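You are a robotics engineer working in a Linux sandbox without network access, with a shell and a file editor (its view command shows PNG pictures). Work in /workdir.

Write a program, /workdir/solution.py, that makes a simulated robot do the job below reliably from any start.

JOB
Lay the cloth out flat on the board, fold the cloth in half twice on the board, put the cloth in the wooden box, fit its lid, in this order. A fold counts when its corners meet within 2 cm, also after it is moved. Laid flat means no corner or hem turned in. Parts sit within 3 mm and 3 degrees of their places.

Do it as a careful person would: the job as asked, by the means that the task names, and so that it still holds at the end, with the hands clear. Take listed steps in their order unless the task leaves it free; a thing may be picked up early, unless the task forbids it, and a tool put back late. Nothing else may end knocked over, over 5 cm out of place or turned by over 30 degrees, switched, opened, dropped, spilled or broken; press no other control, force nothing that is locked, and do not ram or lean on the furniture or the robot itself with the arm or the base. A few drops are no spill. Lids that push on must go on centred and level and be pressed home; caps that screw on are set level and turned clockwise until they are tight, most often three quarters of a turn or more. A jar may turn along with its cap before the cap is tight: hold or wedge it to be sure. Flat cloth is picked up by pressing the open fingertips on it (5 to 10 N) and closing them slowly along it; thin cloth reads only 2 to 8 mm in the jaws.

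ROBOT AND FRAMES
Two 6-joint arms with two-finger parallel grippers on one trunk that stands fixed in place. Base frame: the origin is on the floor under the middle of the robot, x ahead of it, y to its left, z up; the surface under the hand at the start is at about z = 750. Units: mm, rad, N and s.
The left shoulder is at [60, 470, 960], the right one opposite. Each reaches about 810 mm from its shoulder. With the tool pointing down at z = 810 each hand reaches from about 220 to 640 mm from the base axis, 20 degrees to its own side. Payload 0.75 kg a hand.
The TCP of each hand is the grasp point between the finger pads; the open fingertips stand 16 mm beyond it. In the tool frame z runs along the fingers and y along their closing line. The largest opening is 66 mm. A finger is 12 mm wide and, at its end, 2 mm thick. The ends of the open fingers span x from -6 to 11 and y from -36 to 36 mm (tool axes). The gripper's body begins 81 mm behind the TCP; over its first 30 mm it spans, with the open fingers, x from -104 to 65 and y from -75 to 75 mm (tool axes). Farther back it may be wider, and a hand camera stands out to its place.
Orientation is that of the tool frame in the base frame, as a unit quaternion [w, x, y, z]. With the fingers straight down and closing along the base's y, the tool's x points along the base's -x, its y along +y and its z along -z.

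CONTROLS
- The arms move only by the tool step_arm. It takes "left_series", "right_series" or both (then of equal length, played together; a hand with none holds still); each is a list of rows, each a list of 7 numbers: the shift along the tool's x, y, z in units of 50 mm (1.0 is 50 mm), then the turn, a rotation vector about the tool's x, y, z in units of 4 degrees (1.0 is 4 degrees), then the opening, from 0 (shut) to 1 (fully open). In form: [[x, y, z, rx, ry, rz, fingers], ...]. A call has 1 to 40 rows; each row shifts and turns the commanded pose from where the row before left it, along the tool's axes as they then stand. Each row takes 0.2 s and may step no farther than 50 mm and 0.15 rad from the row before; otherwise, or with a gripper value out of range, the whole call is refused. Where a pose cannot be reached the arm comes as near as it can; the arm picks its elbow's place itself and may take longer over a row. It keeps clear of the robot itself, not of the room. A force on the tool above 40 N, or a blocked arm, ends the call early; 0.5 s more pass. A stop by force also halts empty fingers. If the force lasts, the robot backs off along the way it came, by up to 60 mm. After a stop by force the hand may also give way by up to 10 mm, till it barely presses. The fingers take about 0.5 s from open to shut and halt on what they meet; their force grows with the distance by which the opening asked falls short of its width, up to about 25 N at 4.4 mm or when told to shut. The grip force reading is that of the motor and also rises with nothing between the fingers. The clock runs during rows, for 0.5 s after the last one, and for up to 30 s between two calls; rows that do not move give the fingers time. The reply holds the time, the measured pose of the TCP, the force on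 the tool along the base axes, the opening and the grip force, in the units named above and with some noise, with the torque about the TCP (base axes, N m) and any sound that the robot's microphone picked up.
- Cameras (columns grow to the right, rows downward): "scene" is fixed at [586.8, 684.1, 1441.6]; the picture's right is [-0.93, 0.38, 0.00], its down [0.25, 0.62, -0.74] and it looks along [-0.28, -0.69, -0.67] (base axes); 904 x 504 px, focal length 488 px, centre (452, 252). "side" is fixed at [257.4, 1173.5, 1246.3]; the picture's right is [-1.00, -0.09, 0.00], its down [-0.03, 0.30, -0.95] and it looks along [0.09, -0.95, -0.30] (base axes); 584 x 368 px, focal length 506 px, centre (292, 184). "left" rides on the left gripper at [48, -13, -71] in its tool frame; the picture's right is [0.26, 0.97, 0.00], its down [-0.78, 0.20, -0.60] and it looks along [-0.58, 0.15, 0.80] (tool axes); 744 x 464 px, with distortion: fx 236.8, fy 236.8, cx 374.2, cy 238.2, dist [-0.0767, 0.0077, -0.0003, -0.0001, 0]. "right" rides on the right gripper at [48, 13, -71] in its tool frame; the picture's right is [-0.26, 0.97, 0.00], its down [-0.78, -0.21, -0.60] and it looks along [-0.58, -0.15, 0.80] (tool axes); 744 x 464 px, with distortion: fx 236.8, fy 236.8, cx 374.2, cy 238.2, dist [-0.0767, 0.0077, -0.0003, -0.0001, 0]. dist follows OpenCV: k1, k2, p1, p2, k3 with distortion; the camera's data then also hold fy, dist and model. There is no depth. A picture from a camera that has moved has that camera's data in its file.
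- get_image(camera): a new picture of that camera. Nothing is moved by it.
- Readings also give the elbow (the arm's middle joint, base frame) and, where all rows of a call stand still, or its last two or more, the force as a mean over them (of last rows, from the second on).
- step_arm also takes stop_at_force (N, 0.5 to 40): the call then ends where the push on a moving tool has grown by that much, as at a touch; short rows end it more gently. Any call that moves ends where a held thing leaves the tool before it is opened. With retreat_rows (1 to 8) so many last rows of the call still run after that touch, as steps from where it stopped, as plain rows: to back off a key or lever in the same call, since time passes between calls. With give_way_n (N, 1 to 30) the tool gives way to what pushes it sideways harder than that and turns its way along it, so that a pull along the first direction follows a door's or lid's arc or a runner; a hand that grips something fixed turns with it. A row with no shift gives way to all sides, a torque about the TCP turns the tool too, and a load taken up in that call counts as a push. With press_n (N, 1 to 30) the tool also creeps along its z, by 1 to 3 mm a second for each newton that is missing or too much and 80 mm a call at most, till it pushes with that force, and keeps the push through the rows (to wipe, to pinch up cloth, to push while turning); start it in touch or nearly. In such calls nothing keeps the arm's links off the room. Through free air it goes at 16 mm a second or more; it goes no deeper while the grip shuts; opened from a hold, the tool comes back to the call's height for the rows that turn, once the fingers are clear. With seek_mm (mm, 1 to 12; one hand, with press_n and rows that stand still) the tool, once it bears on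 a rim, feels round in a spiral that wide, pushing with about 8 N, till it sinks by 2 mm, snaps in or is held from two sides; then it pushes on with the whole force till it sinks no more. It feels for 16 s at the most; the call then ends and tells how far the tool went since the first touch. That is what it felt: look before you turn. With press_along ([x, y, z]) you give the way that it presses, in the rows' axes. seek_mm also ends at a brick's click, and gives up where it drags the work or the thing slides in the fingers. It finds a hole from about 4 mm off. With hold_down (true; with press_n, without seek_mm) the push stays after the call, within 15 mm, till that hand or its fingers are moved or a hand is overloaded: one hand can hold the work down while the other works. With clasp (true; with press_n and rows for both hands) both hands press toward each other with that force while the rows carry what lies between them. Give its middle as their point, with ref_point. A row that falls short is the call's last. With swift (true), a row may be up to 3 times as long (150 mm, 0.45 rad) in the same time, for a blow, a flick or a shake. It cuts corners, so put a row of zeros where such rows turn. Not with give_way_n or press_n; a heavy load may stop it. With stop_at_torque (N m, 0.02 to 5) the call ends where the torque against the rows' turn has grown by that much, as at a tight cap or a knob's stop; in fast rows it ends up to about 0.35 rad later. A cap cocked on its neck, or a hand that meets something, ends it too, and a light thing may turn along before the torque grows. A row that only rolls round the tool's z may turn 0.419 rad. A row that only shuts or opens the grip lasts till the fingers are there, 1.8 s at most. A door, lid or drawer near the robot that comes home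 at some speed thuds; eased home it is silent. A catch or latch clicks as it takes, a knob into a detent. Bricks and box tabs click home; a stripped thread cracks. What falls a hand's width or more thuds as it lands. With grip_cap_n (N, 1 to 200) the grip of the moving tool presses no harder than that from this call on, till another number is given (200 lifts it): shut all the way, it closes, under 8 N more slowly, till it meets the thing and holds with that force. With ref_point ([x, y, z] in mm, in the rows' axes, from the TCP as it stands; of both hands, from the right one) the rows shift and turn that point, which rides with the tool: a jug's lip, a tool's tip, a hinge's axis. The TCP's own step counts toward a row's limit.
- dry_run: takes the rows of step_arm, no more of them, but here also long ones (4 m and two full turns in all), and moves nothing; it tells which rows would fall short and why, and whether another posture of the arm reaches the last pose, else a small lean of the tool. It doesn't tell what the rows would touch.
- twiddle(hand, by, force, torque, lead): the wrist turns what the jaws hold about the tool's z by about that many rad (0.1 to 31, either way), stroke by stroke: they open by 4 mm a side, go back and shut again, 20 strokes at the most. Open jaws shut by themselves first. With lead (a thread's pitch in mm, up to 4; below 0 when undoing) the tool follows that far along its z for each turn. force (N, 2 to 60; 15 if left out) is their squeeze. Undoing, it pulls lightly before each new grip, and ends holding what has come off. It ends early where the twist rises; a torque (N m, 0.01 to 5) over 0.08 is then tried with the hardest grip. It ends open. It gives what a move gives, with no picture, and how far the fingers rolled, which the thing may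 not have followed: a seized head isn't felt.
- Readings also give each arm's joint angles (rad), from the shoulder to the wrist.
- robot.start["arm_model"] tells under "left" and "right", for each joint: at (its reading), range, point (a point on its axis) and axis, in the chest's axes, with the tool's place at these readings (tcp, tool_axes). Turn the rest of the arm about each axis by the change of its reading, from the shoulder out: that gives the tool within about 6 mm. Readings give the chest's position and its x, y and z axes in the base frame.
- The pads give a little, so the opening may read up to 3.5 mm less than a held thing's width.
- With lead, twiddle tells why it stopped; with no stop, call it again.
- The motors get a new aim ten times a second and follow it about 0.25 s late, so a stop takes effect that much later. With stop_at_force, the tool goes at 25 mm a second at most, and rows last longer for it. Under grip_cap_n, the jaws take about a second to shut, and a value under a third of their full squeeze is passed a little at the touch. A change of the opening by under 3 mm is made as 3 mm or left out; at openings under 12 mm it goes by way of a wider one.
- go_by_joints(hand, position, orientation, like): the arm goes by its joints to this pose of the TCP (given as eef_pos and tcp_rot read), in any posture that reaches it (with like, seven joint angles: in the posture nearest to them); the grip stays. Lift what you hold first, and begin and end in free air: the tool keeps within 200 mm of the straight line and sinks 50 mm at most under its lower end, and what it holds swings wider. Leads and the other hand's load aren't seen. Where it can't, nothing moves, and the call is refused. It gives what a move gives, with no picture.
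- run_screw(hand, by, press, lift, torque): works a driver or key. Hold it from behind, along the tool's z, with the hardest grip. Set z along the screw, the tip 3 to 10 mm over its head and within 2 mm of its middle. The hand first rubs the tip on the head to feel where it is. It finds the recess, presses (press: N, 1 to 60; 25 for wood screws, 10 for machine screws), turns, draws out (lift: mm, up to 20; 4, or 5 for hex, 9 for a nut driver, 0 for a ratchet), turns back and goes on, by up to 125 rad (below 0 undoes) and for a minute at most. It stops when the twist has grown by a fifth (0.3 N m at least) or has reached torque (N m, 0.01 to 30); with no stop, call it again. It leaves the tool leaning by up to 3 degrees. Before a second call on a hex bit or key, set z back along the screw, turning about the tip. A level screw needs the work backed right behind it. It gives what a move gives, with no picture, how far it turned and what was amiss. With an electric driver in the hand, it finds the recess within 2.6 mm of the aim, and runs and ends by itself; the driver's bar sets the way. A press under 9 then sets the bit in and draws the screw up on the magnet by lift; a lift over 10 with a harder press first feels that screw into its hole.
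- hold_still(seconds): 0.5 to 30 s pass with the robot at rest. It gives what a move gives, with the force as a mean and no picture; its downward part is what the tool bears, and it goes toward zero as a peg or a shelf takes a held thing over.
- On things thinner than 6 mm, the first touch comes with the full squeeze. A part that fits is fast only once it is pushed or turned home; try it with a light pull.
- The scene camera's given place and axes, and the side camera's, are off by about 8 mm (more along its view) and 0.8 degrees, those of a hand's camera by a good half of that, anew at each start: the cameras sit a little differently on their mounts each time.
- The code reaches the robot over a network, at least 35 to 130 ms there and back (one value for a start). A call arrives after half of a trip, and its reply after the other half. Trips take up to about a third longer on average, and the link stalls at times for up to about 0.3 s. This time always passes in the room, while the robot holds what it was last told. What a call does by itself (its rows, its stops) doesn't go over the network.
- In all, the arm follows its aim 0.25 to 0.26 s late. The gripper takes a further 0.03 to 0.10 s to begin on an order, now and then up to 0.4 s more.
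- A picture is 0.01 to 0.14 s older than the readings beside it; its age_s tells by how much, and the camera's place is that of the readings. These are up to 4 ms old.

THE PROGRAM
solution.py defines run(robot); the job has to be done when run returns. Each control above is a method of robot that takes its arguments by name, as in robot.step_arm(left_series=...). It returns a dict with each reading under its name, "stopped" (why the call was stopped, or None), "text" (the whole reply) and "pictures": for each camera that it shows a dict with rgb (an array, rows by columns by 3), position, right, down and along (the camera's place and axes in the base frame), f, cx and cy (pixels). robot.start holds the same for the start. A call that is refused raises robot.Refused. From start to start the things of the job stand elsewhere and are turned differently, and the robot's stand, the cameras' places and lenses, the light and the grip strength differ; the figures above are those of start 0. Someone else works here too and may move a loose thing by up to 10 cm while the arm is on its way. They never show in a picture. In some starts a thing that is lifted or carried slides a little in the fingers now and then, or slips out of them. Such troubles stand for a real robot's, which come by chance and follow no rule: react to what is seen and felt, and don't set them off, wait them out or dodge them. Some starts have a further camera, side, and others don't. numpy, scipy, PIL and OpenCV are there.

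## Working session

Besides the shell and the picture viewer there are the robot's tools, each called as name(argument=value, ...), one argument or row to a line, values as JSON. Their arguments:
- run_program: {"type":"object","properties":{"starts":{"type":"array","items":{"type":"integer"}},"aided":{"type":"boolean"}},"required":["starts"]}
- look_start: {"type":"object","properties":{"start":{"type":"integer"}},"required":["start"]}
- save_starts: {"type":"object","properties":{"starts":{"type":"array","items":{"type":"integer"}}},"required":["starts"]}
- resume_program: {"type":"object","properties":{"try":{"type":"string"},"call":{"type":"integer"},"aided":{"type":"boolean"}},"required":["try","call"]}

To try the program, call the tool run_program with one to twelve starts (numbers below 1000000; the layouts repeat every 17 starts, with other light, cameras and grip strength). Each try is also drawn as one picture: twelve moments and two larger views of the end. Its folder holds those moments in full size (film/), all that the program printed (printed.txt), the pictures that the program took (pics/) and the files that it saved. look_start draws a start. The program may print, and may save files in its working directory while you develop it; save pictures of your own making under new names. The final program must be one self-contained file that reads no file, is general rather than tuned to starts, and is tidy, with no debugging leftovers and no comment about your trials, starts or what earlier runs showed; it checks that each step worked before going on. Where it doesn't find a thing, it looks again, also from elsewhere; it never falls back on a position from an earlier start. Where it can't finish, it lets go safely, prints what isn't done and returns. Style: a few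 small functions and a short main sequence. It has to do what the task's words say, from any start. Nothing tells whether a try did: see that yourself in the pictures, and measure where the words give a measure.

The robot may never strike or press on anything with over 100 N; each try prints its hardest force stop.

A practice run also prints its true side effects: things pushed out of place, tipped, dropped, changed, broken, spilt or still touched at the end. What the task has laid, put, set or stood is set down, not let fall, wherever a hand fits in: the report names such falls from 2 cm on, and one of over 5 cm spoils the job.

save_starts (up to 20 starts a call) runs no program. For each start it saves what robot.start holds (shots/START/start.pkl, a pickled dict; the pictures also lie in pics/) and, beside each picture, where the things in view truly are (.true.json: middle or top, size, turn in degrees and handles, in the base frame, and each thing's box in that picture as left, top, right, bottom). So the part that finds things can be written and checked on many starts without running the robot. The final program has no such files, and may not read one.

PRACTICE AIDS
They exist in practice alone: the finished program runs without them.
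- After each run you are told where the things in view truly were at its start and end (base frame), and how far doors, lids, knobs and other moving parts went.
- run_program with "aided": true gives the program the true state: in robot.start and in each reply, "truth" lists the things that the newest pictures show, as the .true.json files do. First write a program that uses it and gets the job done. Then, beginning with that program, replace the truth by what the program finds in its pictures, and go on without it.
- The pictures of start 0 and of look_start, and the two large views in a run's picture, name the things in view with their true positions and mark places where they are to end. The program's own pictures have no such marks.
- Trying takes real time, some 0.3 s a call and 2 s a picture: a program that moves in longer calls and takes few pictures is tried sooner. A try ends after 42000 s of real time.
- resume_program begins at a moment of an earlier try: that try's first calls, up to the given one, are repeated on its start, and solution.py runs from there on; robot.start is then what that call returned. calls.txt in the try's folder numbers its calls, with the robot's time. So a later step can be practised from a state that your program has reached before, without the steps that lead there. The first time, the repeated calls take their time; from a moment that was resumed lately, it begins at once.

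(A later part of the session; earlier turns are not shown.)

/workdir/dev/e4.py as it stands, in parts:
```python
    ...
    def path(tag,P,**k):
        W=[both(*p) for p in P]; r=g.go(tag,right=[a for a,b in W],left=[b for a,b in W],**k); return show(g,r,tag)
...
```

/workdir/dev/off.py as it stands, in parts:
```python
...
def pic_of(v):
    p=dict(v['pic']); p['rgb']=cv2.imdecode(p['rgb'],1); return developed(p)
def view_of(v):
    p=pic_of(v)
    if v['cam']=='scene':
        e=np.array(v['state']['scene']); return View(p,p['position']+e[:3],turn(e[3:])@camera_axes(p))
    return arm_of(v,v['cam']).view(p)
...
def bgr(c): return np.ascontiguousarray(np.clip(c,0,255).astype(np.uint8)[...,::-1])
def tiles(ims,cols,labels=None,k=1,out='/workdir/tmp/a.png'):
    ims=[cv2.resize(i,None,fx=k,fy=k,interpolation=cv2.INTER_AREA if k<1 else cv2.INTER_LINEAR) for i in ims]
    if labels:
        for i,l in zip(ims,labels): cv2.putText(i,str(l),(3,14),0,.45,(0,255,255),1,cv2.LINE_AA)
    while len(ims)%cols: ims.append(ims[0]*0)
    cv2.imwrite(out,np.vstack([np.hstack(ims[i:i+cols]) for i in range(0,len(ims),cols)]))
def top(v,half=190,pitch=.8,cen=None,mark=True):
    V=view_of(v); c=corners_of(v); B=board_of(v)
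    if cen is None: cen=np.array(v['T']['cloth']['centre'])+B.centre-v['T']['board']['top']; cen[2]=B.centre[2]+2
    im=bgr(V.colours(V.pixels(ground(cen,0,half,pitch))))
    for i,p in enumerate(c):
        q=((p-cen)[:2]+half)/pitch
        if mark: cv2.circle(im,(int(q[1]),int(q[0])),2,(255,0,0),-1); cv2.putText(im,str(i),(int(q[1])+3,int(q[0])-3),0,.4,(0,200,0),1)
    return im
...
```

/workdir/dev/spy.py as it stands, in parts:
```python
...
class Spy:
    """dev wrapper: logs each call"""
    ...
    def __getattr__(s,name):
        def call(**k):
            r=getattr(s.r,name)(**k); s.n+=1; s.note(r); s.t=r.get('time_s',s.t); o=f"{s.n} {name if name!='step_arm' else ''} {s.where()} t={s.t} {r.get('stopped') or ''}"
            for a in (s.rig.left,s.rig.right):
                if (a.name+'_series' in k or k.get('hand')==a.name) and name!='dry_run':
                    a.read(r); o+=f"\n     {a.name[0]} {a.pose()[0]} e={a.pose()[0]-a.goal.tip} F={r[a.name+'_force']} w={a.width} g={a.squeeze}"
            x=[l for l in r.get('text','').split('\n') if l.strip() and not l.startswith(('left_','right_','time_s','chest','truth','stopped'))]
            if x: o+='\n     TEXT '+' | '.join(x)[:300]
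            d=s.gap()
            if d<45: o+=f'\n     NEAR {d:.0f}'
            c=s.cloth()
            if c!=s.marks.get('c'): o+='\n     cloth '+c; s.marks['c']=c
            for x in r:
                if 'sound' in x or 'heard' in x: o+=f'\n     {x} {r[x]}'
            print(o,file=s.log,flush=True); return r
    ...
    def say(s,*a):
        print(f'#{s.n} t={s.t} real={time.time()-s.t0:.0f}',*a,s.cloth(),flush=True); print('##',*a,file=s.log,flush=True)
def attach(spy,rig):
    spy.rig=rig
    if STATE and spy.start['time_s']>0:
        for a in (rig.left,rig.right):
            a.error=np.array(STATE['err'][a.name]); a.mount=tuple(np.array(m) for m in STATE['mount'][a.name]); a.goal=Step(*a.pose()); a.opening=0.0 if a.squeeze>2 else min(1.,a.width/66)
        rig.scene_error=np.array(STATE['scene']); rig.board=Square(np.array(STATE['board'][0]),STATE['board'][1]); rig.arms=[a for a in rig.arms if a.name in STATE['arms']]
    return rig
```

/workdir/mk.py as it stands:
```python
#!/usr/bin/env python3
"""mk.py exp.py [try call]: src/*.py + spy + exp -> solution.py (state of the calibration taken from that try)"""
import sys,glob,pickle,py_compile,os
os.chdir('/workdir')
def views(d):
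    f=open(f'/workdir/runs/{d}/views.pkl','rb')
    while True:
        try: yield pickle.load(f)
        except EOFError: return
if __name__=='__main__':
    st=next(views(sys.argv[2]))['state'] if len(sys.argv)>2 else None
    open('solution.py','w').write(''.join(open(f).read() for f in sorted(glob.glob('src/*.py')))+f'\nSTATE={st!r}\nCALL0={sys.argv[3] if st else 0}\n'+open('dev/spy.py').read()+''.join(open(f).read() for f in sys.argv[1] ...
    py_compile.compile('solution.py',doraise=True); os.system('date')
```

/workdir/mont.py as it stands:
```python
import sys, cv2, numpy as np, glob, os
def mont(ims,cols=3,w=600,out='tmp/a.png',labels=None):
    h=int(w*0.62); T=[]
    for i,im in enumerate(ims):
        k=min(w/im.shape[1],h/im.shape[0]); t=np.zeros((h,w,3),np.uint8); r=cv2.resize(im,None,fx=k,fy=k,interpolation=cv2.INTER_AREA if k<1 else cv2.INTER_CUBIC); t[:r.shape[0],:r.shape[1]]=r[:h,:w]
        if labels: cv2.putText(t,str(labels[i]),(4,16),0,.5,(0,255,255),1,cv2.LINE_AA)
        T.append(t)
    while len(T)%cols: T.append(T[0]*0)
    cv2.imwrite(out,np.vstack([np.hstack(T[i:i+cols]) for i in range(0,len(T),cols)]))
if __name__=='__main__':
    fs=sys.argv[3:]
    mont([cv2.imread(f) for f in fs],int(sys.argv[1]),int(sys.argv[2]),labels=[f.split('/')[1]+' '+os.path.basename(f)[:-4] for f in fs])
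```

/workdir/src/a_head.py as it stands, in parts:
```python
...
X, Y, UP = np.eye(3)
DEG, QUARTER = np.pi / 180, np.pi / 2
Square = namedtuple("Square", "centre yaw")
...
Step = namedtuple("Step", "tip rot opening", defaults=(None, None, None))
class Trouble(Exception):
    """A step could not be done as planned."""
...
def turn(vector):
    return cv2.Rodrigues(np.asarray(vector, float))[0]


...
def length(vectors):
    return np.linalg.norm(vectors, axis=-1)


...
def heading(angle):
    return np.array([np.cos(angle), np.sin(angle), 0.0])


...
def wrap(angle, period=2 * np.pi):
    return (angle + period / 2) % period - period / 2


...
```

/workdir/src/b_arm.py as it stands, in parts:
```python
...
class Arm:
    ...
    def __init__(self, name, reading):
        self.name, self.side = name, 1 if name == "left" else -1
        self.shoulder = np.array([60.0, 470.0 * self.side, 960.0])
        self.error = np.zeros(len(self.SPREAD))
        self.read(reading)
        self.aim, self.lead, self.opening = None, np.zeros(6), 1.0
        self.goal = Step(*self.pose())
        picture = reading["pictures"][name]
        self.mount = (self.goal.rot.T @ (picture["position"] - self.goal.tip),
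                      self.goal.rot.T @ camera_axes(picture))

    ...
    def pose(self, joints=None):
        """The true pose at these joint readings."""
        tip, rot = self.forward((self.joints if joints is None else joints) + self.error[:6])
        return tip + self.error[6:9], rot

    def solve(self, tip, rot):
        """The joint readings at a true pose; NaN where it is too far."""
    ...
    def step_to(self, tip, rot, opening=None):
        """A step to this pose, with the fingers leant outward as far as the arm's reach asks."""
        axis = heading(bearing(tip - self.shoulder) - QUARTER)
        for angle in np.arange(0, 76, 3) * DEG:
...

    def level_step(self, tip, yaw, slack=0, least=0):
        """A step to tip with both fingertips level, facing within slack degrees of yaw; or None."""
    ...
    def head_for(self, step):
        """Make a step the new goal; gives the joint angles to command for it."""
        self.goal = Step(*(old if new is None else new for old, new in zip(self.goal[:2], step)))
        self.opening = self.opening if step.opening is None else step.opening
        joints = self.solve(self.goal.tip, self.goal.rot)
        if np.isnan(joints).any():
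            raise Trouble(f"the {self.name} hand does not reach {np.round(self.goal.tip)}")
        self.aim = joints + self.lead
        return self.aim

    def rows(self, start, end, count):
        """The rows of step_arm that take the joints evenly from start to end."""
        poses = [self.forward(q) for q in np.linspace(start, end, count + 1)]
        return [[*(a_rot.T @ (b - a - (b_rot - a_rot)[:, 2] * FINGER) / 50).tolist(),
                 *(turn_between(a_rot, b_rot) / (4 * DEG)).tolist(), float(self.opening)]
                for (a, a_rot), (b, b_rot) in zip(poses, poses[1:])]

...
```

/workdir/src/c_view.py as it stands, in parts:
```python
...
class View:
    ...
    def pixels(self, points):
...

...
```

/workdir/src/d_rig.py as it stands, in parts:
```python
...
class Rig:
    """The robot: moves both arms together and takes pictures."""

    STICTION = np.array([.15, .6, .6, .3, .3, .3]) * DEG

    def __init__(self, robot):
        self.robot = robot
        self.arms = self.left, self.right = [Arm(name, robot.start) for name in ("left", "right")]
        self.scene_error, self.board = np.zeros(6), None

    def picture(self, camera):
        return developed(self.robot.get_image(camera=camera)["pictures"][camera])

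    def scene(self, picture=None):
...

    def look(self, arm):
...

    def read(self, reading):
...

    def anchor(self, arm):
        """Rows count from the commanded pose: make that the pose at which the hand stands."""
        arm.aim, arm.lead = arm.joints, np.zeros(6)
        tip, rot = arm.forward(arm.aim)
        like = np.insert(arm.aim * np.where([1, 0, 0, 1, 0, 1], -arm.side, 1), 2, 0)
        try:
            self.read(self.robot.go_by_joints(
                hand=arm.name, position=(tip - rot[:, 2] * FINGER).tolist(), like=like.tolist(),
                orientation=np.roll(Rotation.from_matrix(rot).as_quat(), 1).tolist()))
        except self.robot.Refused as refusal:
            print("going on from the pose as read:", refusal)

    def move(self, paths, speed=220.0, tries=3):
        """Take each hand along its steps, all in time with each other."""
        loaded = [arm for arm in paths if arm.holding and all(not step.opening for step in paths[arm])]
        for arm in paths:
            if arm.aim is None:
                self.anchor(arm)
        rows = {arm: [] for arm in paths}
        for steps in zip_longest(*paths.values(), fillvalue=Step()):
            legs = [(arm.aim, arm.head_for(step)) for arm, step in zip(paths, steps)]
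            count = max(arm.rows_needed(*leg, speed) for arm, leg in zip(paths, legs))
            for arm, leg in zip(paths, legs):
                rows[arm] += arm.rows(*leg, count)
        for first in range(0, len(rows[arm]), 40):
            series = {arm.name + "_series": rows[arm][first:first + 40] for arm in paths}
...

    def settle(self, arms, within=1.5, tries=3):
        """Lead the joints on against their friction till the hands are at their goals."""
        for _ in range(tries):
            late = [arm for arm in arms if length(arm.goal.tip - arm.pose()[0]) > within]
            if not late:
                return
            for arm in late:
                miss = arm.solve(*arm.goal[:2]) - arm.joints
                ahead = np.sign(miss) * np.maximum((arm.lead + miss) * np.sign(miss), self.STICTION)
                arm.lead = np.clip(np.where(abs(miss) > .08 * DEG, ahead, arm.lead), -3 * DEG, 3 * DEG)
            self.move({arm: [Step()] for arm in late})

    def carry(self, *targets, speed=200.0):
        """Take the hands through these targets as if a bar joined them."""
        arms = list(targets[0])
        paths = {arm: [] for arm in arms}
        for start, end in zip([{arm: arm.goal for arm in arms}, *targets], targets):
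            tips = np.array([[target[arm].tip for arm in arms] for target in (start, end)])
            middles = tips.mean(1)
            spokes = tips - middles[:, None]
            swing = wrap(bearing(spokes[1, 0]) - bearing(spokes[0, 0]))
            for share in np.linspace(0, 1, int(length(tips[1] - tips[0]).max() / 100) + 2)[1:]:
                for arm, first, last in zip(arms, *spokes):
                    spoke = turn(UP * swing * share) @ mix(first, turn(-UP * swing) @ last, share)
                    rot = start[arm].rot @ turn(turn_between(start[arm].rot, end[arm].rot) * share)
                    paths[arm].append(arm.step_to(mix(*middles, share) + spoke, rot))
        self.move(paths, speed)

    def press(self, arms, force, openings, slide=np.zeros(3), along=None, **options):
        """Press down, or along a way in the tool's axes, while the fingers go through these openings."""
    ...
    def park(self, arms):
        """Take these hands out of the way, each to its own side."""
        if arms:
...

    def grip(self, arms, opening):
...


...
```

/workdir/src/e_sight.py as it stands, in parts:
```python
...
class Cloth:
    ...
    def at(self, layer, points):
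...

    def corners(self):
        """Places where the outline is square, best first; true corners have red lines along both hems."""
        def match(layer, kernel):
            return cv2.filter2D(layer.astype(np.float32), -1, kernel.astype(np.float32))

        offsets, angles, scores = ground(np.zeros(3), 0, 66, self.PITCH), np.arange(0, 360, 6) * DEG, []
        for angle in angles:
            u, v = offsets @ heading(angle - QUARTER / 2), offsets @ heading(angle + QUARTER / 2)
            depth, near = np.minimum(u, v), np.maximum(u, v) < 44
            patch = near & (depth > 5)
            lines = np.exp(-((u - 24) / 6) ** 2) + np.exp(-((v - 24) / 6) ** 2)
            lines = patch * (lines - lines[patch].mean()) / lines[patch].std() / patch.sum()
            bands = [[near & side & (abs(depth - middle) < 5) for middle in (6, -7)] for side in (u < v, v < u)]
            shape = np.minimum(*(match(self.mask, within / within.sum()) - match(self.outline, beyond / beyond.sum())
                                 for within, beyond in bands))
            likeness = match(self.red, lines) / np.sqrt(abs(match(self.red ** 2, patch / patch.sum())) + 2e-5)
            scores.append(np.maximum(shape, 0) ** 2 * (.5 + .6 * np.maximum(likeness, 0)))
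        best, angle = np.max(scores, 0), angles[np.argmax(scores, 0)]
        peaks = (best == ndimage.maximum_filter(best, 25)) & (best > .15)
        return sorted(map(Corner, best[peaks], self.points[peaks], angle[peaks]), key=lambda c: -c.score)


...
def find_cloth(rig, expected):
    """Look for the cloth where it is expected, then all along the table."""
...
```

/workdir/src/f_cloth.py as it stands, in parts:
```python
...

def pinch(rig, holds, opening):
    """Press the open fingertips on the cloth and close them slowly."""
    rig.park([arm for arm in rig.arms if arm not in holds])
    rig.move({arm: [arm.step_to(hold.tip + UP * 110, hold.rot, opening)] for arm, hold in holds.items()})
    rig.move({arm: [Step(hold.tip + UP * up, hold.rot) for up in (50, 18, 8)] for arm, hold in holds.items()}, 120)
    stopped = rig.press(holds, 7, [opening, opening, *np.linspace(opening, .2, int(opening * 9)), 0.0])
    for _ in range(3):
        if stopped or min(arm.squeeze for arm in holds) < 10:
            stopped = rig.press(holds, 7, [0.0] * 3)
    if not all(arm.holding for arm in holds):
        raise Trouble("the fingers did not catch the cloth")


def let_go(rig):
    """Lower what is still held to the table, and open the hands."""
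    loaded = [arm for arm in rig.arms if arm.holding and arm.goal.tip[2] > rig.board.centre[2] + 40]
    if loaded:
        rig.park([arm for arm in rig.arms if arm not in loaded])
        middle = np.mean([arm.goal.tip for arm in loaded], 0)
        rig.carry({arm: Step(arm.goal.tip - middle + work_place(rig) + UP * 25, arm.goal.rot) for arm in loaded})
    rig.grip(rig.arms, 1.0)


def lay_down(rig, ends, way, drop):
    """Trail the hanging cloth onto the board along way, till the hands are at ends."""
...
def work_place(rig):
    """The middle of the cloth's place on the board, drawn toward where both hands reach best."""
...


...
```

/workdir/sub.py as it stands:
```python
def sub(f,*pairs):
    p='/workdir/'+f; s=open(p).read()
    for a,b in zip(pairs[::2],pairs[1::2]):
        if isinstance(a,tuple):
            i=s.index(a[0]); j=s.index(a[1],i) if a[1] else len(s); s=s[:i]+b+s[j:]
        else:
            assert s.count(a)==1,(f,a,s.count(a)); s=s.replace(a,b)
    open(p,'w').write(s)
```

```bash
cd /workdir; cat dev/prim.py dev/e9.py; python3 -c "
import mk
v=list(mk.views('016_start2'))[-1]; print(v['T'])"
```

```text
def pinch_pose(arm,tip,close,slack=20):
    """closing along the bearing close; least lean"""
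    C=[]
    for lean,off,side in product(np.arange(0,40,3)*DEG,np.arange(-slack,slack+1,10)*DEG,(1,-1)):
        yaw=close+off+side*QUARTER
        C.append((lean+abs(off)*1.5+.3*abs(wrap(yaw-bearing(tip-arm.shoulder))),yaw,lean))
    for c,yaw,lean in sorted(C):
        R=pointing(yaw,lean)
        if all(arm.reaches(tip+UP*z,R) for z in(-5,60)): return R
    raise Trouble(f'no pinch {arm.name} {tip}')
def yaw_of(R): return bearing(R[:,1])-QUARTER
def xpinch(rig,T,op=.55,press=6,rows=5):
    for a in T: a.lead=np.zeros(6)
    rig.move({a:[Step(p+UP*60,R,op)] for a,(p,R) in T.items()})
    rig.move({a:[Step(p+UP*15),Step(p+UP*5)] for a,(p,R) in T.items()},80)
    st=rig.press(T,press,[op]*2+list(np.linspace(op,0,rows+1))); k=0
    while k<3 and (st or min(a.squeeze for a in T)<10): st=rig.press(T,press,[0]*3); k+=1
    rig.robot.say('pinched',k,[(a.width,a.squeeze,(a.pose()[0]-T[a][0]).round(1).tolist()) for a in T])
def overlook(rig,c=None):
    B=rig.board; c=B.centre if c is None else c
    rig.move({a:[a.step_to(a.goal.tip+UP*max(0,B.centre[2]+90-a.goal.tip[2]),a.goal.rot),look_step(a,c)] for a in rig.arms})
    return [rig.look(a) for a in rig.arms]
def look_step(a,c):
    for back,lean in ((170,21),(200,25),(240,28),(280,31),(330,35)):
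        for yaw in np.array([90,75,60])*-a.side*DEG:
            tip=c-heading(yaw)*back+UP*350; R=pointing(yaw,lean*DEG)@turn(UP*a.side*15*DEG)
            if a.reaches(tip,R): return Step(tip,R,1.)
    raise Trouble('no look')
def true_corners(rig):
    s=rig.robot; return s.corners()+rig.board.centre-np.array(s.T['board']['top'])

def xlay(rig,T,mid,dyaw,way,K,v=130):
    m=np.mean([p for p,R in T.values()],0); Z=turn(UP*dyaw)
    return rig.move({a:[a.step_to(mid+Z@(p-m)+way*s+UP*h,Z@R) for s,h in K] for a,(p,R) in T.items()},v)
def run(robot):
    spy=Spy(robot); rig=attach(spy,Rig(spy)); B=rig.board; L,R=rig.left,rig.right; z=B.centre[2]
    c=true_corners(rig); c[:,2]=z; c=c[np.argsort(c[:,1])]
    P={R:c[:2].mean(0)+Y*22+X*14,L:c[2:].mean(0)-Y*22}; yaw=bearing(P[L]-P[R])-QUARTER
    T={a:(p,pinch_pose(a,p,yaw,0)) for a,p in P.items()}
    xpinch(rig,T,op=.7,rows=6,press=7)
    m=(P[L]+P[R])/2; xlay(rig,T,m,0,X,((0,60),(0,165))); spy.say('hang',L.width,R.width)
    w=heading(yaw+80*DEG); m=on_board(B,-10,20)
    xlay(rig,T,m,40*DEG,w,((-50,165),)); xlay(rig,T,m,80*DEG,w,((-115,160),)); rig.scene()
    xlay(rig,T,m,80*DEG,w,((-100,135),(-40,115),(10,85),(45,50),(65,12))); spy.say('laid',L.width,R.width)
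    rig.grip(T,.5); spy.say('open'); overlook(rig); spy.say('fold1')
    c=true_corners(rig); c[:,2]=z; c=c[np.argsort(c[:,0])]; yaw=bearing(c[2:].mean(0)-c[:2].mean(0)); n=heading(yaw+QUARTER)
    P={R:c.mean(0)+n*20,L:c.mean(0)+n*130}
    T={a:(p,pointing(yaw-a.side*QUARTER,30*DEG)) for a,p in P.items()}
    xpinch(rig,T,op=.8,rows=7,press=8); rig.scene()
    m=(P[L]+P[R])/2; w=-heading(yaw)
    xlay(rig,T,m,0,w,((-10,60),(-40,130),(-90,160))); spy.say('hang',L.width,R.width); rig.scene()
    xlay(rig,T,m,0,w,((-70,132),(-10,112),(40,85),(75,50),(95,14))); spy.say('laid',L.width,R.width); rig.scene()
    rig.grip(T,.5); spy.say('open'); overlook(rig); spy.say('fold2')
{'cloth': {'name': 'cloth', 'centre': [409.0, -3.0, 742.0], 'corners': [[535.0, 146.0, 744.0], [258.0, 157.0, 740.0], [256.0, -159.0, 741.0], [564.0, -153.0, 740.0]], 'top_z': 761.0, 'own_corners': [[564.0, -153.0, 740.0], [535.0, 146.0, 744.0], [258.0, 157.0, 740.0], [256.0, -159.0, 741.0]], 'lies_open': 0.93}, 'board': {'name': 'board', 'top': [421.0, -32.0, 739.0], 'size': [410.0, 410.0], 'yaw': -91.0}, 'cloth box': {'name': 'cloth box', 'top': [324.0, -381.0, 739.0], 'size': [200.0, 200.0], 'yaw': -91.0}, 'wooden lid': {'name': 'wooden lid', 'centre': [600.0, -383.0, 755.0], 'size': [216.0, 216.0, 44.0], 'yaw': -117.0, 'tilt': 0, 'foot_top_z': [733.0, 777.0]}, 'wooden box': {'name': 'wooden box', 'centre': [324.0, -381.0, 755.0], 'size': [216.0, 216.0, 45.0], 'yaw': -91.0, 'tilt': 0, 'foot_top_z': [733.0, 778.0]}, 'clove jar': {'name': 'clove jar', 'centre': [792.0, 311.0, 788.0], 'size': [66.0, 66.0, 110.0], 'yaw': -96.0, 'tilt': 0, 'foot_top_z': [733.0, 843.0]}, 'cassia jar': {'name': 'cassia jar', 'centre': [800.0, -283.0, 788.0], 'size': [66.0, 66.0, 110.0], 'yaw': -110.0, 'tilt': 0, 'foot_top_z':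 [733.0, 843.0]}, 'orris jar': {'name': 'orris jar', 'centre': [798.0, -381.0, 771.0], 'size': [54.0, 54.0, 76.0], 'yaw': -103.0, 'tilt': 0, 'foot_top_z': [733.0, 809.0]}, 'myrrh jar': {'name': 'myrrh jar', 'centre': [790.0, 216.0, 771.0], 'size': [54.0, 54.0, 76.0], 'yaw': -111.0, 'tilt': 0, 'foot_top_z': [733.0, 809.0]}, 'sage jar': {'name': 'sage jar', 'centre': [782.0, -195.0, 780.0], 'size': [60.0, 60.0, 94.0], 'yaw': -89.0, 'tilt': 0, 'foot_top_z': [733.0, 827.0]}, 'sandal jar': {'name': 'sandal jar', 'centre': [812.0, 396.0, 780.0], 'size': [60.0, 60.0, 94.0], 'yaw': -90.0, 'tilt': 0, 'foot_top_z': [733.0, 827.0]}, 'vetiver jar': {'name': 'vetiver jar', 'centre': [797.0, -477.0, 780.0], 'size': [60.0, 60.0, 94.0], 'yaw': -112.0, 'tilt': 0, 'foot_top_z': [733.0, 827.0]}, 'juniper jar': {'name': 'juniper jar', 'centre': [803.0, 114.0, 780.0], 'size': [60.0, 60.0, 94.0], 'yaw': -103.0, 'tilt': 0, 'foot_top_z': [733.0, 827.0]}, 'laurel jar': {'name': 'laurel jar', 'centre': [793.0, -69.0, 771.0], 'size': [54.0, 54.0, 76.0], 'yaw': -91.0, 'tilt': 0, 'foot_top_z': [733.0, 809.0]}, 'benzoin jar': {'name': 'benzoin jar', 'centre': [809.0, 29.0, 788.0], 'size': [66.0, 66.0, 110.0], 'yaw': -74.0, 'tilt': 0, 'foot_top_z': [733.0, 843.0]}}
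```

```bash
cd /workdir && sed -i "s/and not l.startswith(('left_','right_','time_s','chest','truth','stopped'))/and not l.startswith(('left_','right_','time_s','chest','truth','stopped','left joints','right joints','stops so'))/" dev/spy.py; ./lg 018_start2 127 200 | grep -v TEXT | grep -B2 -A2 ' press t' | grep -v '^--'
```

```text
 l [327.2 121.4 743.2] e=[-0.1 0.7 -3.8] F=[1.8, -1.5, 1.9] w=36.1 g=0.1
 r [326.4 -112.6 747.3] e=[-0.9 -3.4 0.3] F=[0.9, 1.5, 3.2] w=36.9 g=0.1
136 press t=251.7 
 l [329.3 119.1 738.3] e=[2. -1.7 -8.7] F=[-1.5, 1.4, 9.5] w=2.7 g=6.5
 r [327.8 -110. 740.9] e=[0.5 -0.7 -6.1] F=[-0.8, -0.3, 8.8] w=3.4 g=5.1
 l [383.9 125.1 740.4] e=[-3.4 4.3 -6.6] F=[-4.7, 4.1, 2.8] w=35.7 g=0.1
 r [381.4 -114.8 742.1] e=[-5.9 -5.6 -4.9] F=[-4.0, -4.1, 2.6] w=36.1 g=0.1
146 press t=269.8 
 l [389.5 120.1 738. ] e=[2.2 -0.6 -9. ] F=[-4.2, 4.9, 10.5] w=2.3 g=6.5
 r [386.9 -108.9 740.6] e=[-0.3 0.4 -6.4] F=[-4.1, -3.7, 10.4] w=4.6 g=6.4
 l [441.4 125.4 739.2] e=[-5.9 4.6 -7.8] F=[-5.5, 4.2, 1.4] w=36.5 g=0.1
 r [442.9 -112.5 741.3] e=[-4.4 -3.3 -5.7] F=[-6.4, -6.2, 4.5] w=36.5 g=0.0
154 press t=294.8 
 l [447.5 119.8 737.8] e=[0.2 -1. -9.2] F=[-1.5, 0.8, 9.6] w=0.0 g=22.3
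 r [449.7 -108.7 740.2] e=[2.4 0.6 -6.8] F=[-4.0, -3.4, 10.0] w=3.4 g=2.8
 l [500.8 127.2 740.6] e=[-6.5 6.5 -6.4] F=[-6.6, 5.7, 1.9] w=36.1 g=0.1
 r [501.8 -111.9 739.6] e=[-5.5 -2.7 -7.4] F=[-8.5, -5.5, 5.2] w=35.7 g=0.0
164 press t=308.6 
 l [509.1 122.2 737.2] e=[1.8 1.5 -9.8] F=[0.9, -0.2, 8.0] w=0.0 g=21.8
 r [506.9 -108.2 740.2] e=[-0.3 1.1 -6.8] F=[-1.5, -2.4, 9.2] w=8.7 g=28.3
 r [417.1 -83.7 744.5] e=[-0.1 0.5 -2.5] F=[1.0, 2.0, 2.4] w=36.5 g=0.0
 NEAR 29
172 press t=319.8 
 l [416.5 95.1 737.6] e=[-0.7 -0.6 -9.4] F=[-0.2, 0.2, 8.2] w=1.9 g=27.5
 r [419.2 -80.6 740.5] e=[1.9 3.6 -6.5] F=[-3.7, -3.6, 10.5] w=2.3 g=27.6
 r [354.2 -88.8 743.4] e=[-3.1 -4.5 -3.6] F=[1.4, 2.1, 2.4] w=36.1 g=0.1
 NEAR 36
182 press t=334.1 
 l [359.3 96.3 738.1] e=[2. 0.6 -8.9] F=[-1.0, 1.6, 10.3] w=1.9 g=23.6
 r [353.5 -87. 740.8] e=[-3.8 -2.7 -6.2] F=[-1.7, -1.7, 9.6] w=2.3 g=28.1
```

```bash
cd /workdir
python3 - <<'E'
from sub import sub
sub('src/d_rig.py',
("    def settle(self","    def carry(self"),
'''    def descend(self, goals, within):
        """Come down to these poses; where friction leaves a hand aside, come again with that allowed for."""
        shifts = {arm: np.zeros(3) for arm in goals}
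        for _ in range(3):
            self.move({arm: [arm.step_to(goals[arm].tip + shift + UP * up + X * up * .12, goals[arm].rot)
                             for up in (50, 12, 0)] for arm, shift in shifts.items()}, 130)
            misses = {arm: (goals[arm].tip - arm.pose()[0]) * [1, 1, 0] for arm in shifts}
            shifts = {arm: shifts[arm] + miss for arm, miss in misses.items() if length(miss) > within}
            if not shifts:
                return

''',
"    STICTION = np.array([.15, .6, .6, .3, .3, .3]) * DEG\n\n","",
"arm.aim, arm.lead = arm.joints, np.zeros(6)","arm.aim = arm.joints")
sub('src/b_arm.py',"self.aim, self.lead, self.opening = None, np.zeros(6), 1.0","self.aim, self.opening = None, 1.0",
("        joints = self.solve(self.goal.tip","    def rows(self"),
'''        self.aim = self.solve(self.goal.tip, self.goal.rot)
        return self.aim

''')
sub('src/d_rig.py',"""        for arm in paths:
            if arm.aim is None:
""","""        for arm, steps in paths.items():
            if any(step.tip is not None and np.isnan(arm.solve(*step[:2])).any() for step in steps):
                raise Trouble(f"the way is out of the {arm.name} hand's reach")
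            if arm.aim is None:
""")
sub('src/f_cloth.py',("def pinch(rig","def let_go"),
'''def pinch(rig, holds, opening, within=8.0):
    """Press the open fingertips on the cloth and close them slowly."""
    rig.park([arm for arm in rig.arms if arm not in holds])
    rig.move({arm: [arm.step_to(hold.tip + UP * 110, hold.rot, opening)] for arm, hold in holds.items()})
    for tilt in (0, 1.5 * DEG, -1.5 * DEG):
        rig.descend({arm: Step(hold.tip + UP * 14, hold.rot @ turn(X * tilt)) for arm, hold in holds.items()}, within)
        closing = [opening, opening, *np.linspace(opening, .2, int(opening * 9)), 0.0]
        for squeeze in (22, 23, 24):
            if not rig.press(holds, 8, closing, grip_cap_n=squeeze) and min(arm.squeeze for arm in holds) > 12:
                break
            closing = [0.0] * 3
        holds = {arm: hold for arm, hold in holds.items() if not arm.holding}
        if not holds:
            return
        rig.move({arm: [arm.step_to(arm.goal.tip + UP * 30, hold.rot), Step(opening=opening)]
                  for arm, hold in holds.items()})
    raise Trouble("the fingers did not catch the cloth")


''')
sub('src/e_sight.py',"    def corners(self):",
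'''    def chord(self, point, way):
        """The middle and the length of the cloth along the line through point."""
        steps = np.arange(-400.0, 400.0)
        cover = self.at(self.mask, point + np.outer(steps, way))
        return point + way * (steps @ cover) / (cover.sum() + 1e-6), cover.sum()

    def frame(self, near):
        """The rectangle around the cloth: its middle, its yaw nearest to near, and its two sizes."""
        middle, sizes, angle = cv2.minAreaRect(self.cells[:, :2].astype(np.float32))
        quarters = round((near - angle * DEG) / QUARTER)
        return np.r_[middle, self.cells[0, 2]], angle * DEG + quarters * QUARTER, np.roll(sizes, quarters)

    def corners(self):''')
open('src/g_fold.py','w').write('''def fold_in_half(rig, cloth, near, opening, goal):
    """Pinch both ends of the line that halves the cloth, lift it, and trail it onto the board at goal.

    The fold runs across the cloth's side nearest to the yaw near.
    """
    middle, yaw, sizes = cloth.frame(near)
    across = heading(yaw + QUARTER)
    middle, width = cloth.chord(middle, across)
    tips = {arm: cloth.chord(middle + across * arm.side * (width / 2 - 22), heading(yaw))[0] for arm in rig.arms}
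    holds = {arm: arm.level_step(tip, yaw - arm.side * QUARTER, least=30 if width < 220 else 9)
             for arm, tip in tips.items()}
    if not all(holds.values()):
        raise Trouble("the fold is out of reach")
    rig.robot.say('fold', sizes, width, [cloth.chord(tip, heading(yaw)) for tip in tips.values()])
    pinch(rig, holds, opening, 1.5)
    rig.robot.say('pinched', [(arm.width, arm.pose()[0] - tips[arm]) for arm in holds]); rig.scene()
    swing, way = turn(UP * wrap(goal.yaw - yaw, np.pi)), heading(goal.yaw)
    rig.carry({arm: Step(hold.tip + UP * 165, hold.rot) for arm, hold in holds.items()}, speed=120)
    rig.robot.say('hang', [arm.width for arm in holds]); rig.scene()
    lay_down(rig, {arm: Step(goal.centre + swing @ (hold.tip - middle) + way * 58 + UP * 16, swing @ hold.rot)
                   for arm, hold in holds.items()}, way, 135)
    rig.robot.say('laid', [arm.width for arm in holds]); rig.scene()
    rig.grip(holds, .5)


''')
E
cat > dev/e12.py <<'E'
def true_corners(rig):
    s=rig.robot; return s.corners()+rig.board.centre-np.array(s.T['board']['top'])
def run(robot):
    spy=Spy(robot); rig=attach(spy,Rig(spy)); B=rig.board
    cloth=find_cloth(rig,B.centre); P=work_place(rig)
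    fold_in_half(rig,cloth,B.yaw,.65,Square(P,B.yaw+70*DEG))
    cloth=find_cloth(rig,P); spy.say('fold1',cloth.frame(B.yaw))
    fold_in_half(rig,cloth,B.yaw,.7,Square(P,B.yaw+20*DEG))
    cloth=find_cloth(rig,P); spy.say('fold2',cloth.frame(B.yaw))
E
./mk.py dev/e12.py 016_start2 127
```

```text
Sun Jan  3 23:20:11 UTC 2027
```

resume_program(
  try="016_start2",
  call=127,
  aided=true,
)

```text
start 2: the program ran to its end; ended at 297 s after 43 calls; force stops 0; side effects: none; picture: runs/019_start2/film.png
truly, at the start (base frame, mm): cloth middle [427.0, 351.0, 755.0], its own corners [[405.0, 417.0, 734.0], [342.0, 364.0, 741.0], [535.0, 308.0, 734.0], [442.0, 409.0, 734.0]], 22% lying open; board top [421.0, -32.0, 739.0], turned -91.0 degrees; cloth box top [324.0, -381.0, 739.0], turned -91.0 degrees; wooden lid middle [600.0, -383.0, 755.0], turned -117.0 degrees; wooden box middle [324.0, -381.0, 755.0], turned -91.0 degrees
truly, at the end (base frame, mm): cloth middle [376.0, 35.0, 748.0], its own corners [[367.0, -82.0, 740.0], [350.0, 101.0, 740.0], [259.0, -8.0, 746.0], [342.0, -94.0, 741.0]], 37% lying open; board top [421.0, -32.0, 739.0], turned -91.0 degrees; cloth box top [324.0, -381.0, 739.0], turned -91.0 degrees; wooden lid middle [600.0, -383.0, 755.0], turned -117.0 degrees; wooden box middle [324.0, -381.0, 755.0], turned -91.0 degrees
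#134 t=241.8 real=12 fold [321.  316.9] 316.0644634791999 [(array([413.6, 143.3, 739. ]), np.float64(316.0646674775518)), (array([ 414.6, -128.8,  739. ]), np.float64(314.064259480848))] [[259, -156, 740], [572, -147, 741], [570, 164, 740], [256, 152, 741]] open=0.99 top=749.0
#138 t=255.3 real=32 pinched [(2.3, array([ 0.7, -2. , -2.2])), (1.9, array([1.2, 3.5, 0.3]))] [[277, -160, 740], [558, -140, 740], [531, 173, 740], [274, 158, 741]] open=0.88 top=758.0
#142 t=259.2 real=47 hang [2.3, 1.9] [[419, -154, 743], [419, -140, 745], [405, 169, 762], [407, 160, 753]] open=0.1 top=901.0
#148 t=266.8 real=72 laid [2.3, 1.9] [[545, -123, 740], [534, -115, 740], [237, -5, 744], [242, -28, 741]] open=0.47 top=766.0
#153 t=272.6 real=85 fold1 (array([412.5,  -8.8, 739. ]), -0.3858827208886664, array([328.8, 161.2])) [[539, -132, 740], [529, -124, 740], [238, -2, 744], [242, -26, 741]] open=0.51 top=765.0
#153 t=272.6 real=85 fold [328.8 161.2] 148.82706923387417 [(array([426.9,  36.7, 739. ]), np.float64(317.4067241874502)), (array([391.8, -62.2, 739. ]), np.float64(327.7597640269959))] [[539, -132, 740], [529, -124, 740], [238, -2, 744], [242, -26, 741]] open=0.51 top=765.0
#158 t=283.4 real=106 pinched [(4.2, array([ 2.3, -3.3,  0.2])), (2.7, array([ 1.9, -0. ,  4.5]))] [[518, -130, 740], [517, -121, 740], [250, 4, 745], [261, -33, 740]] open=0.46 top=768.0
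#162 t=287.4 real=120 hang [2.3, 2.3] [[393, -75, 741], [479, -2, 741], [334, 1, 743], [369, -59, 740]] open=0.16 top=897.0
#165 t=291.9 real=135 laid [2.3, 2.3] [[365, -82, 740], [350, 101, 740], [261, -7, 746], [341, -93, 741]] open=0.35 top=772.0
#170 t=297.0 real=146 fold2 (array([358.3,  30.9, 739. ]), 0.2782996514782511, array([211. , 235.4])) [[367, -82, 740], [350, 101, 740], [259, -8, 746], [342, -94, 741]] open=0.37 top=773.0
```

```bash
cd /workdir && cat > tmp/v2.py <<'E'
"""v2.py dir [from to]: crops of scene pictures round the cloth + top views of the surveys"""
exec(open('/workdir/dev/off.py').read())
ims=[];L=[]; a,b=(int(sys.argv[2]),int(sys.argv[3])) if len(sys.argv)>2 else (0,1e9)
for d in sys.argv[1].split(','):
  for v in mk.views(d):
    if not a<=v['n']<=b or v['cam']=='left': continue
    if v['cam']=='scene':
        V=view_of(v); c=V.pixels(np.array(v['T']['cloth']['centre'])+UP*25); im=cv2.resize(bgr(cv2.getRectSubPix(pic_of(v)['rgb'],(200,200),tuple(c))),(380,380),interpolation=cv2.INTER_CUBIC)
    else: im=cv2.resize(top(v,190,1),(380,380))
    ims.append(im); L.append(f"{d[9:]} #{v['n']}")
tiles(ims,5,L)
E
python3 tmp/v2.py 019_start2; ./lg 019_start2 153 160
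```

```text
153 pic right find_cloth/survey/look
## fold1 (array([412.5, -8.8, 739. ]), -0.3858827208886664, array([328.8, 161.2]))
## fold [328.8 161.2] 148.82706923387417 [(array([426.9, 36.7, 739. ]), np.float64(317.4067241874502)), (array([391.8, -62.2, 739. ]), np.float64(327.7597640269959))]
154 fold_in_half/pinch t=275.0 
 l [424.6 39.4 842.6] e=[-2.3 2.8 -6.4] F=[1.5, -0.8, 3.1] w=46.0 g=0.1
 r [391.6 -62.8 844.6] e=[-0.2 -0.6 -4.4] F=[1.5, 1.1, 3.1] w=46.4 g=0.0
 NEAR 24
155 fold_in_half/pinch/descend t=276.6 
 l [426.1 39.8 748.4] e=[-0.7 3.1 -4.6] F=[2.0, -1.2, 1.6] w=46.0 g=0.1
 r [392.3 -64.2 750.7] e=[0.5 -2. -2.3] F=[2.4, 1.2, 2.1] w=46.4 g=0.0
 NEAR 27
156 fold_in_half/pinch/descend t=278.3 
 l [426.7 36.8 747.3] e=[-0.9 3.2 -5.7] F=[1.8, -1.2, 2.1] w=46.0 g=0.0
 r [391.5 -60. 751. ] e=[0.2 0.3 -2. ] F=[0.4, 1.7, 2.1] w=46.4 g=0.1
 NEAR 21
157 fold_in_half/pinch/descend t=279.9 
 r [390.5 -63.8 749.7] e=[-1.1 -1.3 -3.3] F=[1.2, 0.9, 2.1] w=46.4 g=0.1
 NEAR 24
158 fold_in_half/pinch/press t=283.4 
 l [429.2 33.3 739.2] e=[1.6 -0.2 -13.8] F=[-1.2, 2.7, 12.0] w=4.2 g=25.8
 r [393.7 -62.3 743.5] e=[2.1 0.2 -9.5] F=[0.7, -1.1, 10.6] w=2.7 g=21.1
 NEAR 23
## pinched [(4.2, array([2.3, -3.3, 0.2])), (2.7, array([1.9, -0. , 4.5]))]
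159 pic scene fold_in_half/scene
160 go_by_joints fold_in_half/carry/anchor t=284.4 
 l [430.9 34. 739.6] e=[1.7 0.7 0.4] F=[2.7, -1.5, 6.7] w=2.3 g=21.7
 NEAR 25
```

View /workdir/tmp/a.png

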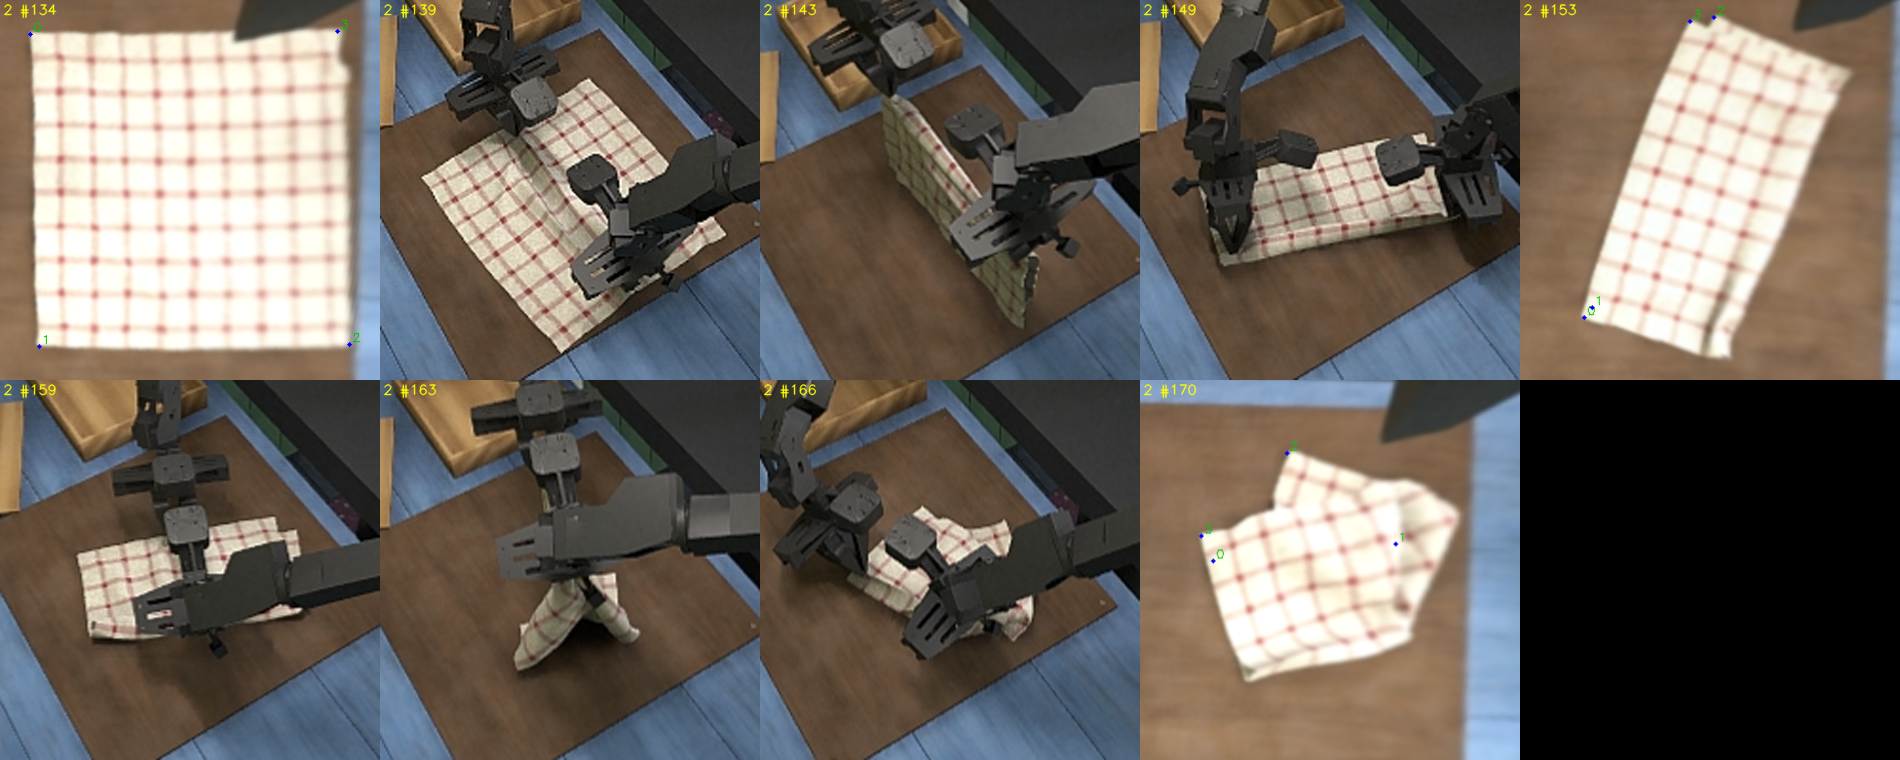

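```bash
cd /workdir && cat > tmp/m1.py <<'E'
import glob,sys,json,numpy as np; sys.path.insert(0,'/workdir'); import mk
D=set()
def add(t):
    for a in t['corners']:
        for b in t['own_corners']:
            d=np.linalg.norm(np.subtract(a,b))
            if 0<d<70: D.add((tuple(np.round(np.array(a)/4)),round(d)))
for d in glob.glob('runs/*/views.pkl'):
    try:
        for v in mk.views(d.split('/')[1]):
            if 'cloth' in v['T']: add(v['T']['cloth'])
    except Exception as e: pass
for f in glob.glob('shots/*/pics/*scene*.true.json'):
    J=json.load(open(f)); J=J if isinstance(J,list) else next(v for v in J.values() if isinstance(v,list))
    for t in J:
        if t.get('name')=='cloth': add(t)
print({i:int(n) for i,n in enumerate(np.bincount([d for _,d in D])) if n})
E
python3 tmp/m1.py; ls runs/019_start2/film runs/019_start2/pics
```

```text
{8: 1, 9: 2, 11: 2, 12: 1, 13: 2, 14: 4, 15: 29, 16: 22, 17: 4, 18: 1, 19: 1, 20: 8, 21: 3, 22: 2, 23: 4, 24: 6, 25: 8, 26: 6, 27: 6, 28: 13, 29: 12, 30: 13, 31: 12, 32: 12, 33: 5, 34: 6, 35: 2, 36: 5, 37: 1, 38: 9, 39: 5, 40: 5, 41: 5, 42: 10, 43: 8, 44: 9, 45: 15, 46: 20, 47: 9, 48: 11, 49: 7, 50: 6, 51: 8, 52: 4, 53: 16, 54: 5, 55: 9, 56: 8, 57: 5, 58: 12, 59: 10, 60: 16, 61: 18, 62: 14, 63: 6, 64: 6, 65: 4, 66: 6, 67: 11, 68: 14, 69: 9, 70: 9}
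runs/019_start2/film:
00_236s.png
01_255s.png
02_255s.png
03_255s.png
04_259s.png
05_267s.png
06_283s.png
07_284s.png
08_287s.png
09_287s.png
10_292s.png
11_297s.png

runs/019_start2/pics:
157_left.json
157_left.png
158_right.json
158_right.png
162_left.json
162_left.png
163_right.json
163_right.png
169_scene.json
169_scene.png
173_scene.json
173_scene.png
179_scene.json
179_scene.png
182_left.json
182_left.png
183_right.json
183_right.png
190_scene.json
190_scene.png
194_scene.json
194_scene.png
197_scene.json
197_scene.png
200_left.json
200_left.png
201_right.json
201_right.png
```

```bash
cd /workdir && cat > dev/e13.py <<'E'
OP=dict(left=.65,right=1.0)
def run(robot):
    spy=Spy(robot); rig=attach(spy,Rig(spy)); B=rig.board
    cloth=find_cloth(rig,B.centre); middle,yaw,sizes=cloth.frame(B.yaw); across=heading(yaw+QUARTER)
    middle, width = cloth.chord(middle, across)
    tips = {arm: cloth.chord(middle + across * arm.side * (width / 2 - 22), heading(yaw))[0] for arm in rig.arms}
    holds = {arm: arm.level_step(tip, yaw - arm.side * QUARTER, least=9) for arm, tip in tips.items()}
    rig.move({arm: [arm.step_to(hold.tip + UP * 110, hold.rot, OP[arm.name])] for arm, hold in holds.items()})
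    rig.descend({arm: Step(hold.tip + UP * 14, hold.rot) for arm, hold in holds.items()}, 1.5)
    def pr(sh):
        rig.read(spy.step_arm(**{a.name+'_series':[[0]*6+[OP[a.name]*s] for s in sh] for a in rig.arms},press_n=8,grip_cap_n=22))
        for a in rig.arms: a.aim,a.goal,a.opening=None,Step(*a.pose()),OP[a.name]*sh[-1]; rig.look(a)
        spy.say([(a.width,a.pose()[0]-tips[a]) for a in rig.arms])
    pr([1,1]); pr([.85,.7,.55]); pr([.4,.3]); pr([.15,0,0])
    rig.carry({arm: Step(hold.tip + UP * 200, hold.rot) for arm, hold in holds.items()}, speed=120)
    for a in rig.arms: rig.look(a)
    spy.say([(a.width,a.pose()[0]) for a in rig.arms])
E
cat > tmp/v3.py <<'E'
"""v3.py dir from to: hand pictures, cropped round the fingers"""
exec(open('/workdir/dev/off.py').read())
V=[v for v in mk.views(sys.argv[1]) if int(sys.argv[2])<=v['n']<=int(sys.argv[3]) and v['cam']!='scene']; V.sort(key=lambda v:v['cam'])
tiles([bgr(pic_of(v)['rgb'][90:390,190:560]) for v in V],len(V)//2,[f"{v['cam']} {v['n']}" for v in V])
E
./mk.py dev/e13.py 016_start2 127
```

```text
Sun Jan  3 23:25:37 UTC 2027
```

resume_program(
  try="016_start2",
  call=127,
  aided=true,
)

```text
start 2: the program ran to its end; ended at 260 s after 28 calls; force stops 0; side effects: paste cloth is still touched; picture: runs/020_start2/film.png
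truly, at the start (base frame, mm): cloth middle [427.0, 351.0, 755.0], its own corners [[405.0, 417.0, 734.0], [342.0, 364.0, 741.0], [535.0, 308.0, 734.0], [442.0, 409.0, 734.0]], 22% lying open; board top [421.0, -32.0, 739.0], turned -91.0 degrees; cloth box top [324.0, -381.0, 739.0], turned -91.0 degrees; wooden lid middle [600.0, -383.0, 755.0], turned -117.0 degrees; wooden box middle [324.0, -381.0, 755.0], turned -91.0 degrees
truly, at the end (base frame, mm): cloth middle [409.0, 8.0, 856.0], its own corners [[400.0, -149.0, 779.0], [422.0, -144.0, 785.0], [409.0, 161.0, 783.0], [407.0, 162.0, 789.0]], 8% lying open; board top [421.0, -32.0, 739.0], turned -91.0 degrees; wooden lid middle [600.0, -383.0, 755.0], turned -117.0 degrees; wooden box middle [324.0, -381.0, 755.0], turned -91.0 degrees; sage jar middle [782.0, -195.0, 780.0], turned -89.0 degrees; laurel jar middle [793.0, -69.0, 771.0], turned -91.0 degrees; myrrh jar middle [790.0, 216.0, 771.0], turned -111.0 degrees; juniper jar middle [803.0, 114.0, 780.0], turned -103.0 degrees; benzoin jar middle [809.0, 29.0, 788.0], turned -74.0 degrees; cassia jar middle [800.0, -283.0, 788.0], turned -110.0 degrees; clove jar middle [792.0, 311.0, 788.0], turned -96.0 degrees
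#141 t=249.9 real=18 [(42.9, array([0.3, 0.7, 3.4])), (65.7, array([0.4, 1. , 2.9]))] [[259, -156, 740], [572, -147, 741], [570, 164, 740], [256, 152, 741]] open=0.99 top=749.0
#144 t=251.9 real=23 [(22.4, array([ 2.2, -2. , -1.6])), (36.5, array([2.8, 3.3, 0.6]))] [[272, -165, 740], [564, -150, 740], [568, 165, 740], [263, 154, 741]] open=0.96 top=753.0
#147 t=253.3 real=28 [(12.2, array([ 2.6, -2.2, -1.6])), (18.2, array([2.1, 4.1, 0.6]))] [[283, -162, 740], [554, -151, 740], [564, 164, 740], [275, 155, 741]] open=0.9 top=761.0
#150 t=255.2 real=35 [(2.3, array([ 2.3, -3.1, -1.6])), (6.8, array([2.6, 4.3, 1.4]))] [[280, -156, 740], [552, -150, 740], [560, 165, 740], [288, 160, 741]] open=0.88 top=763.0
#155 t=259.4 real=50 [(2.3, array([407.4, 141.5, 919.8])), (2.3, array([ 409.7, -128.7,  917.8]))] [[397, -149, 779], [417, -145, 784], [408, 161, 783], [408, 162, 789]] open=0.08 top=937.0
```

```bash
cd /workdir && python3 tmp/v3.py 020_start2 135 300
```

```text
(no output)
```

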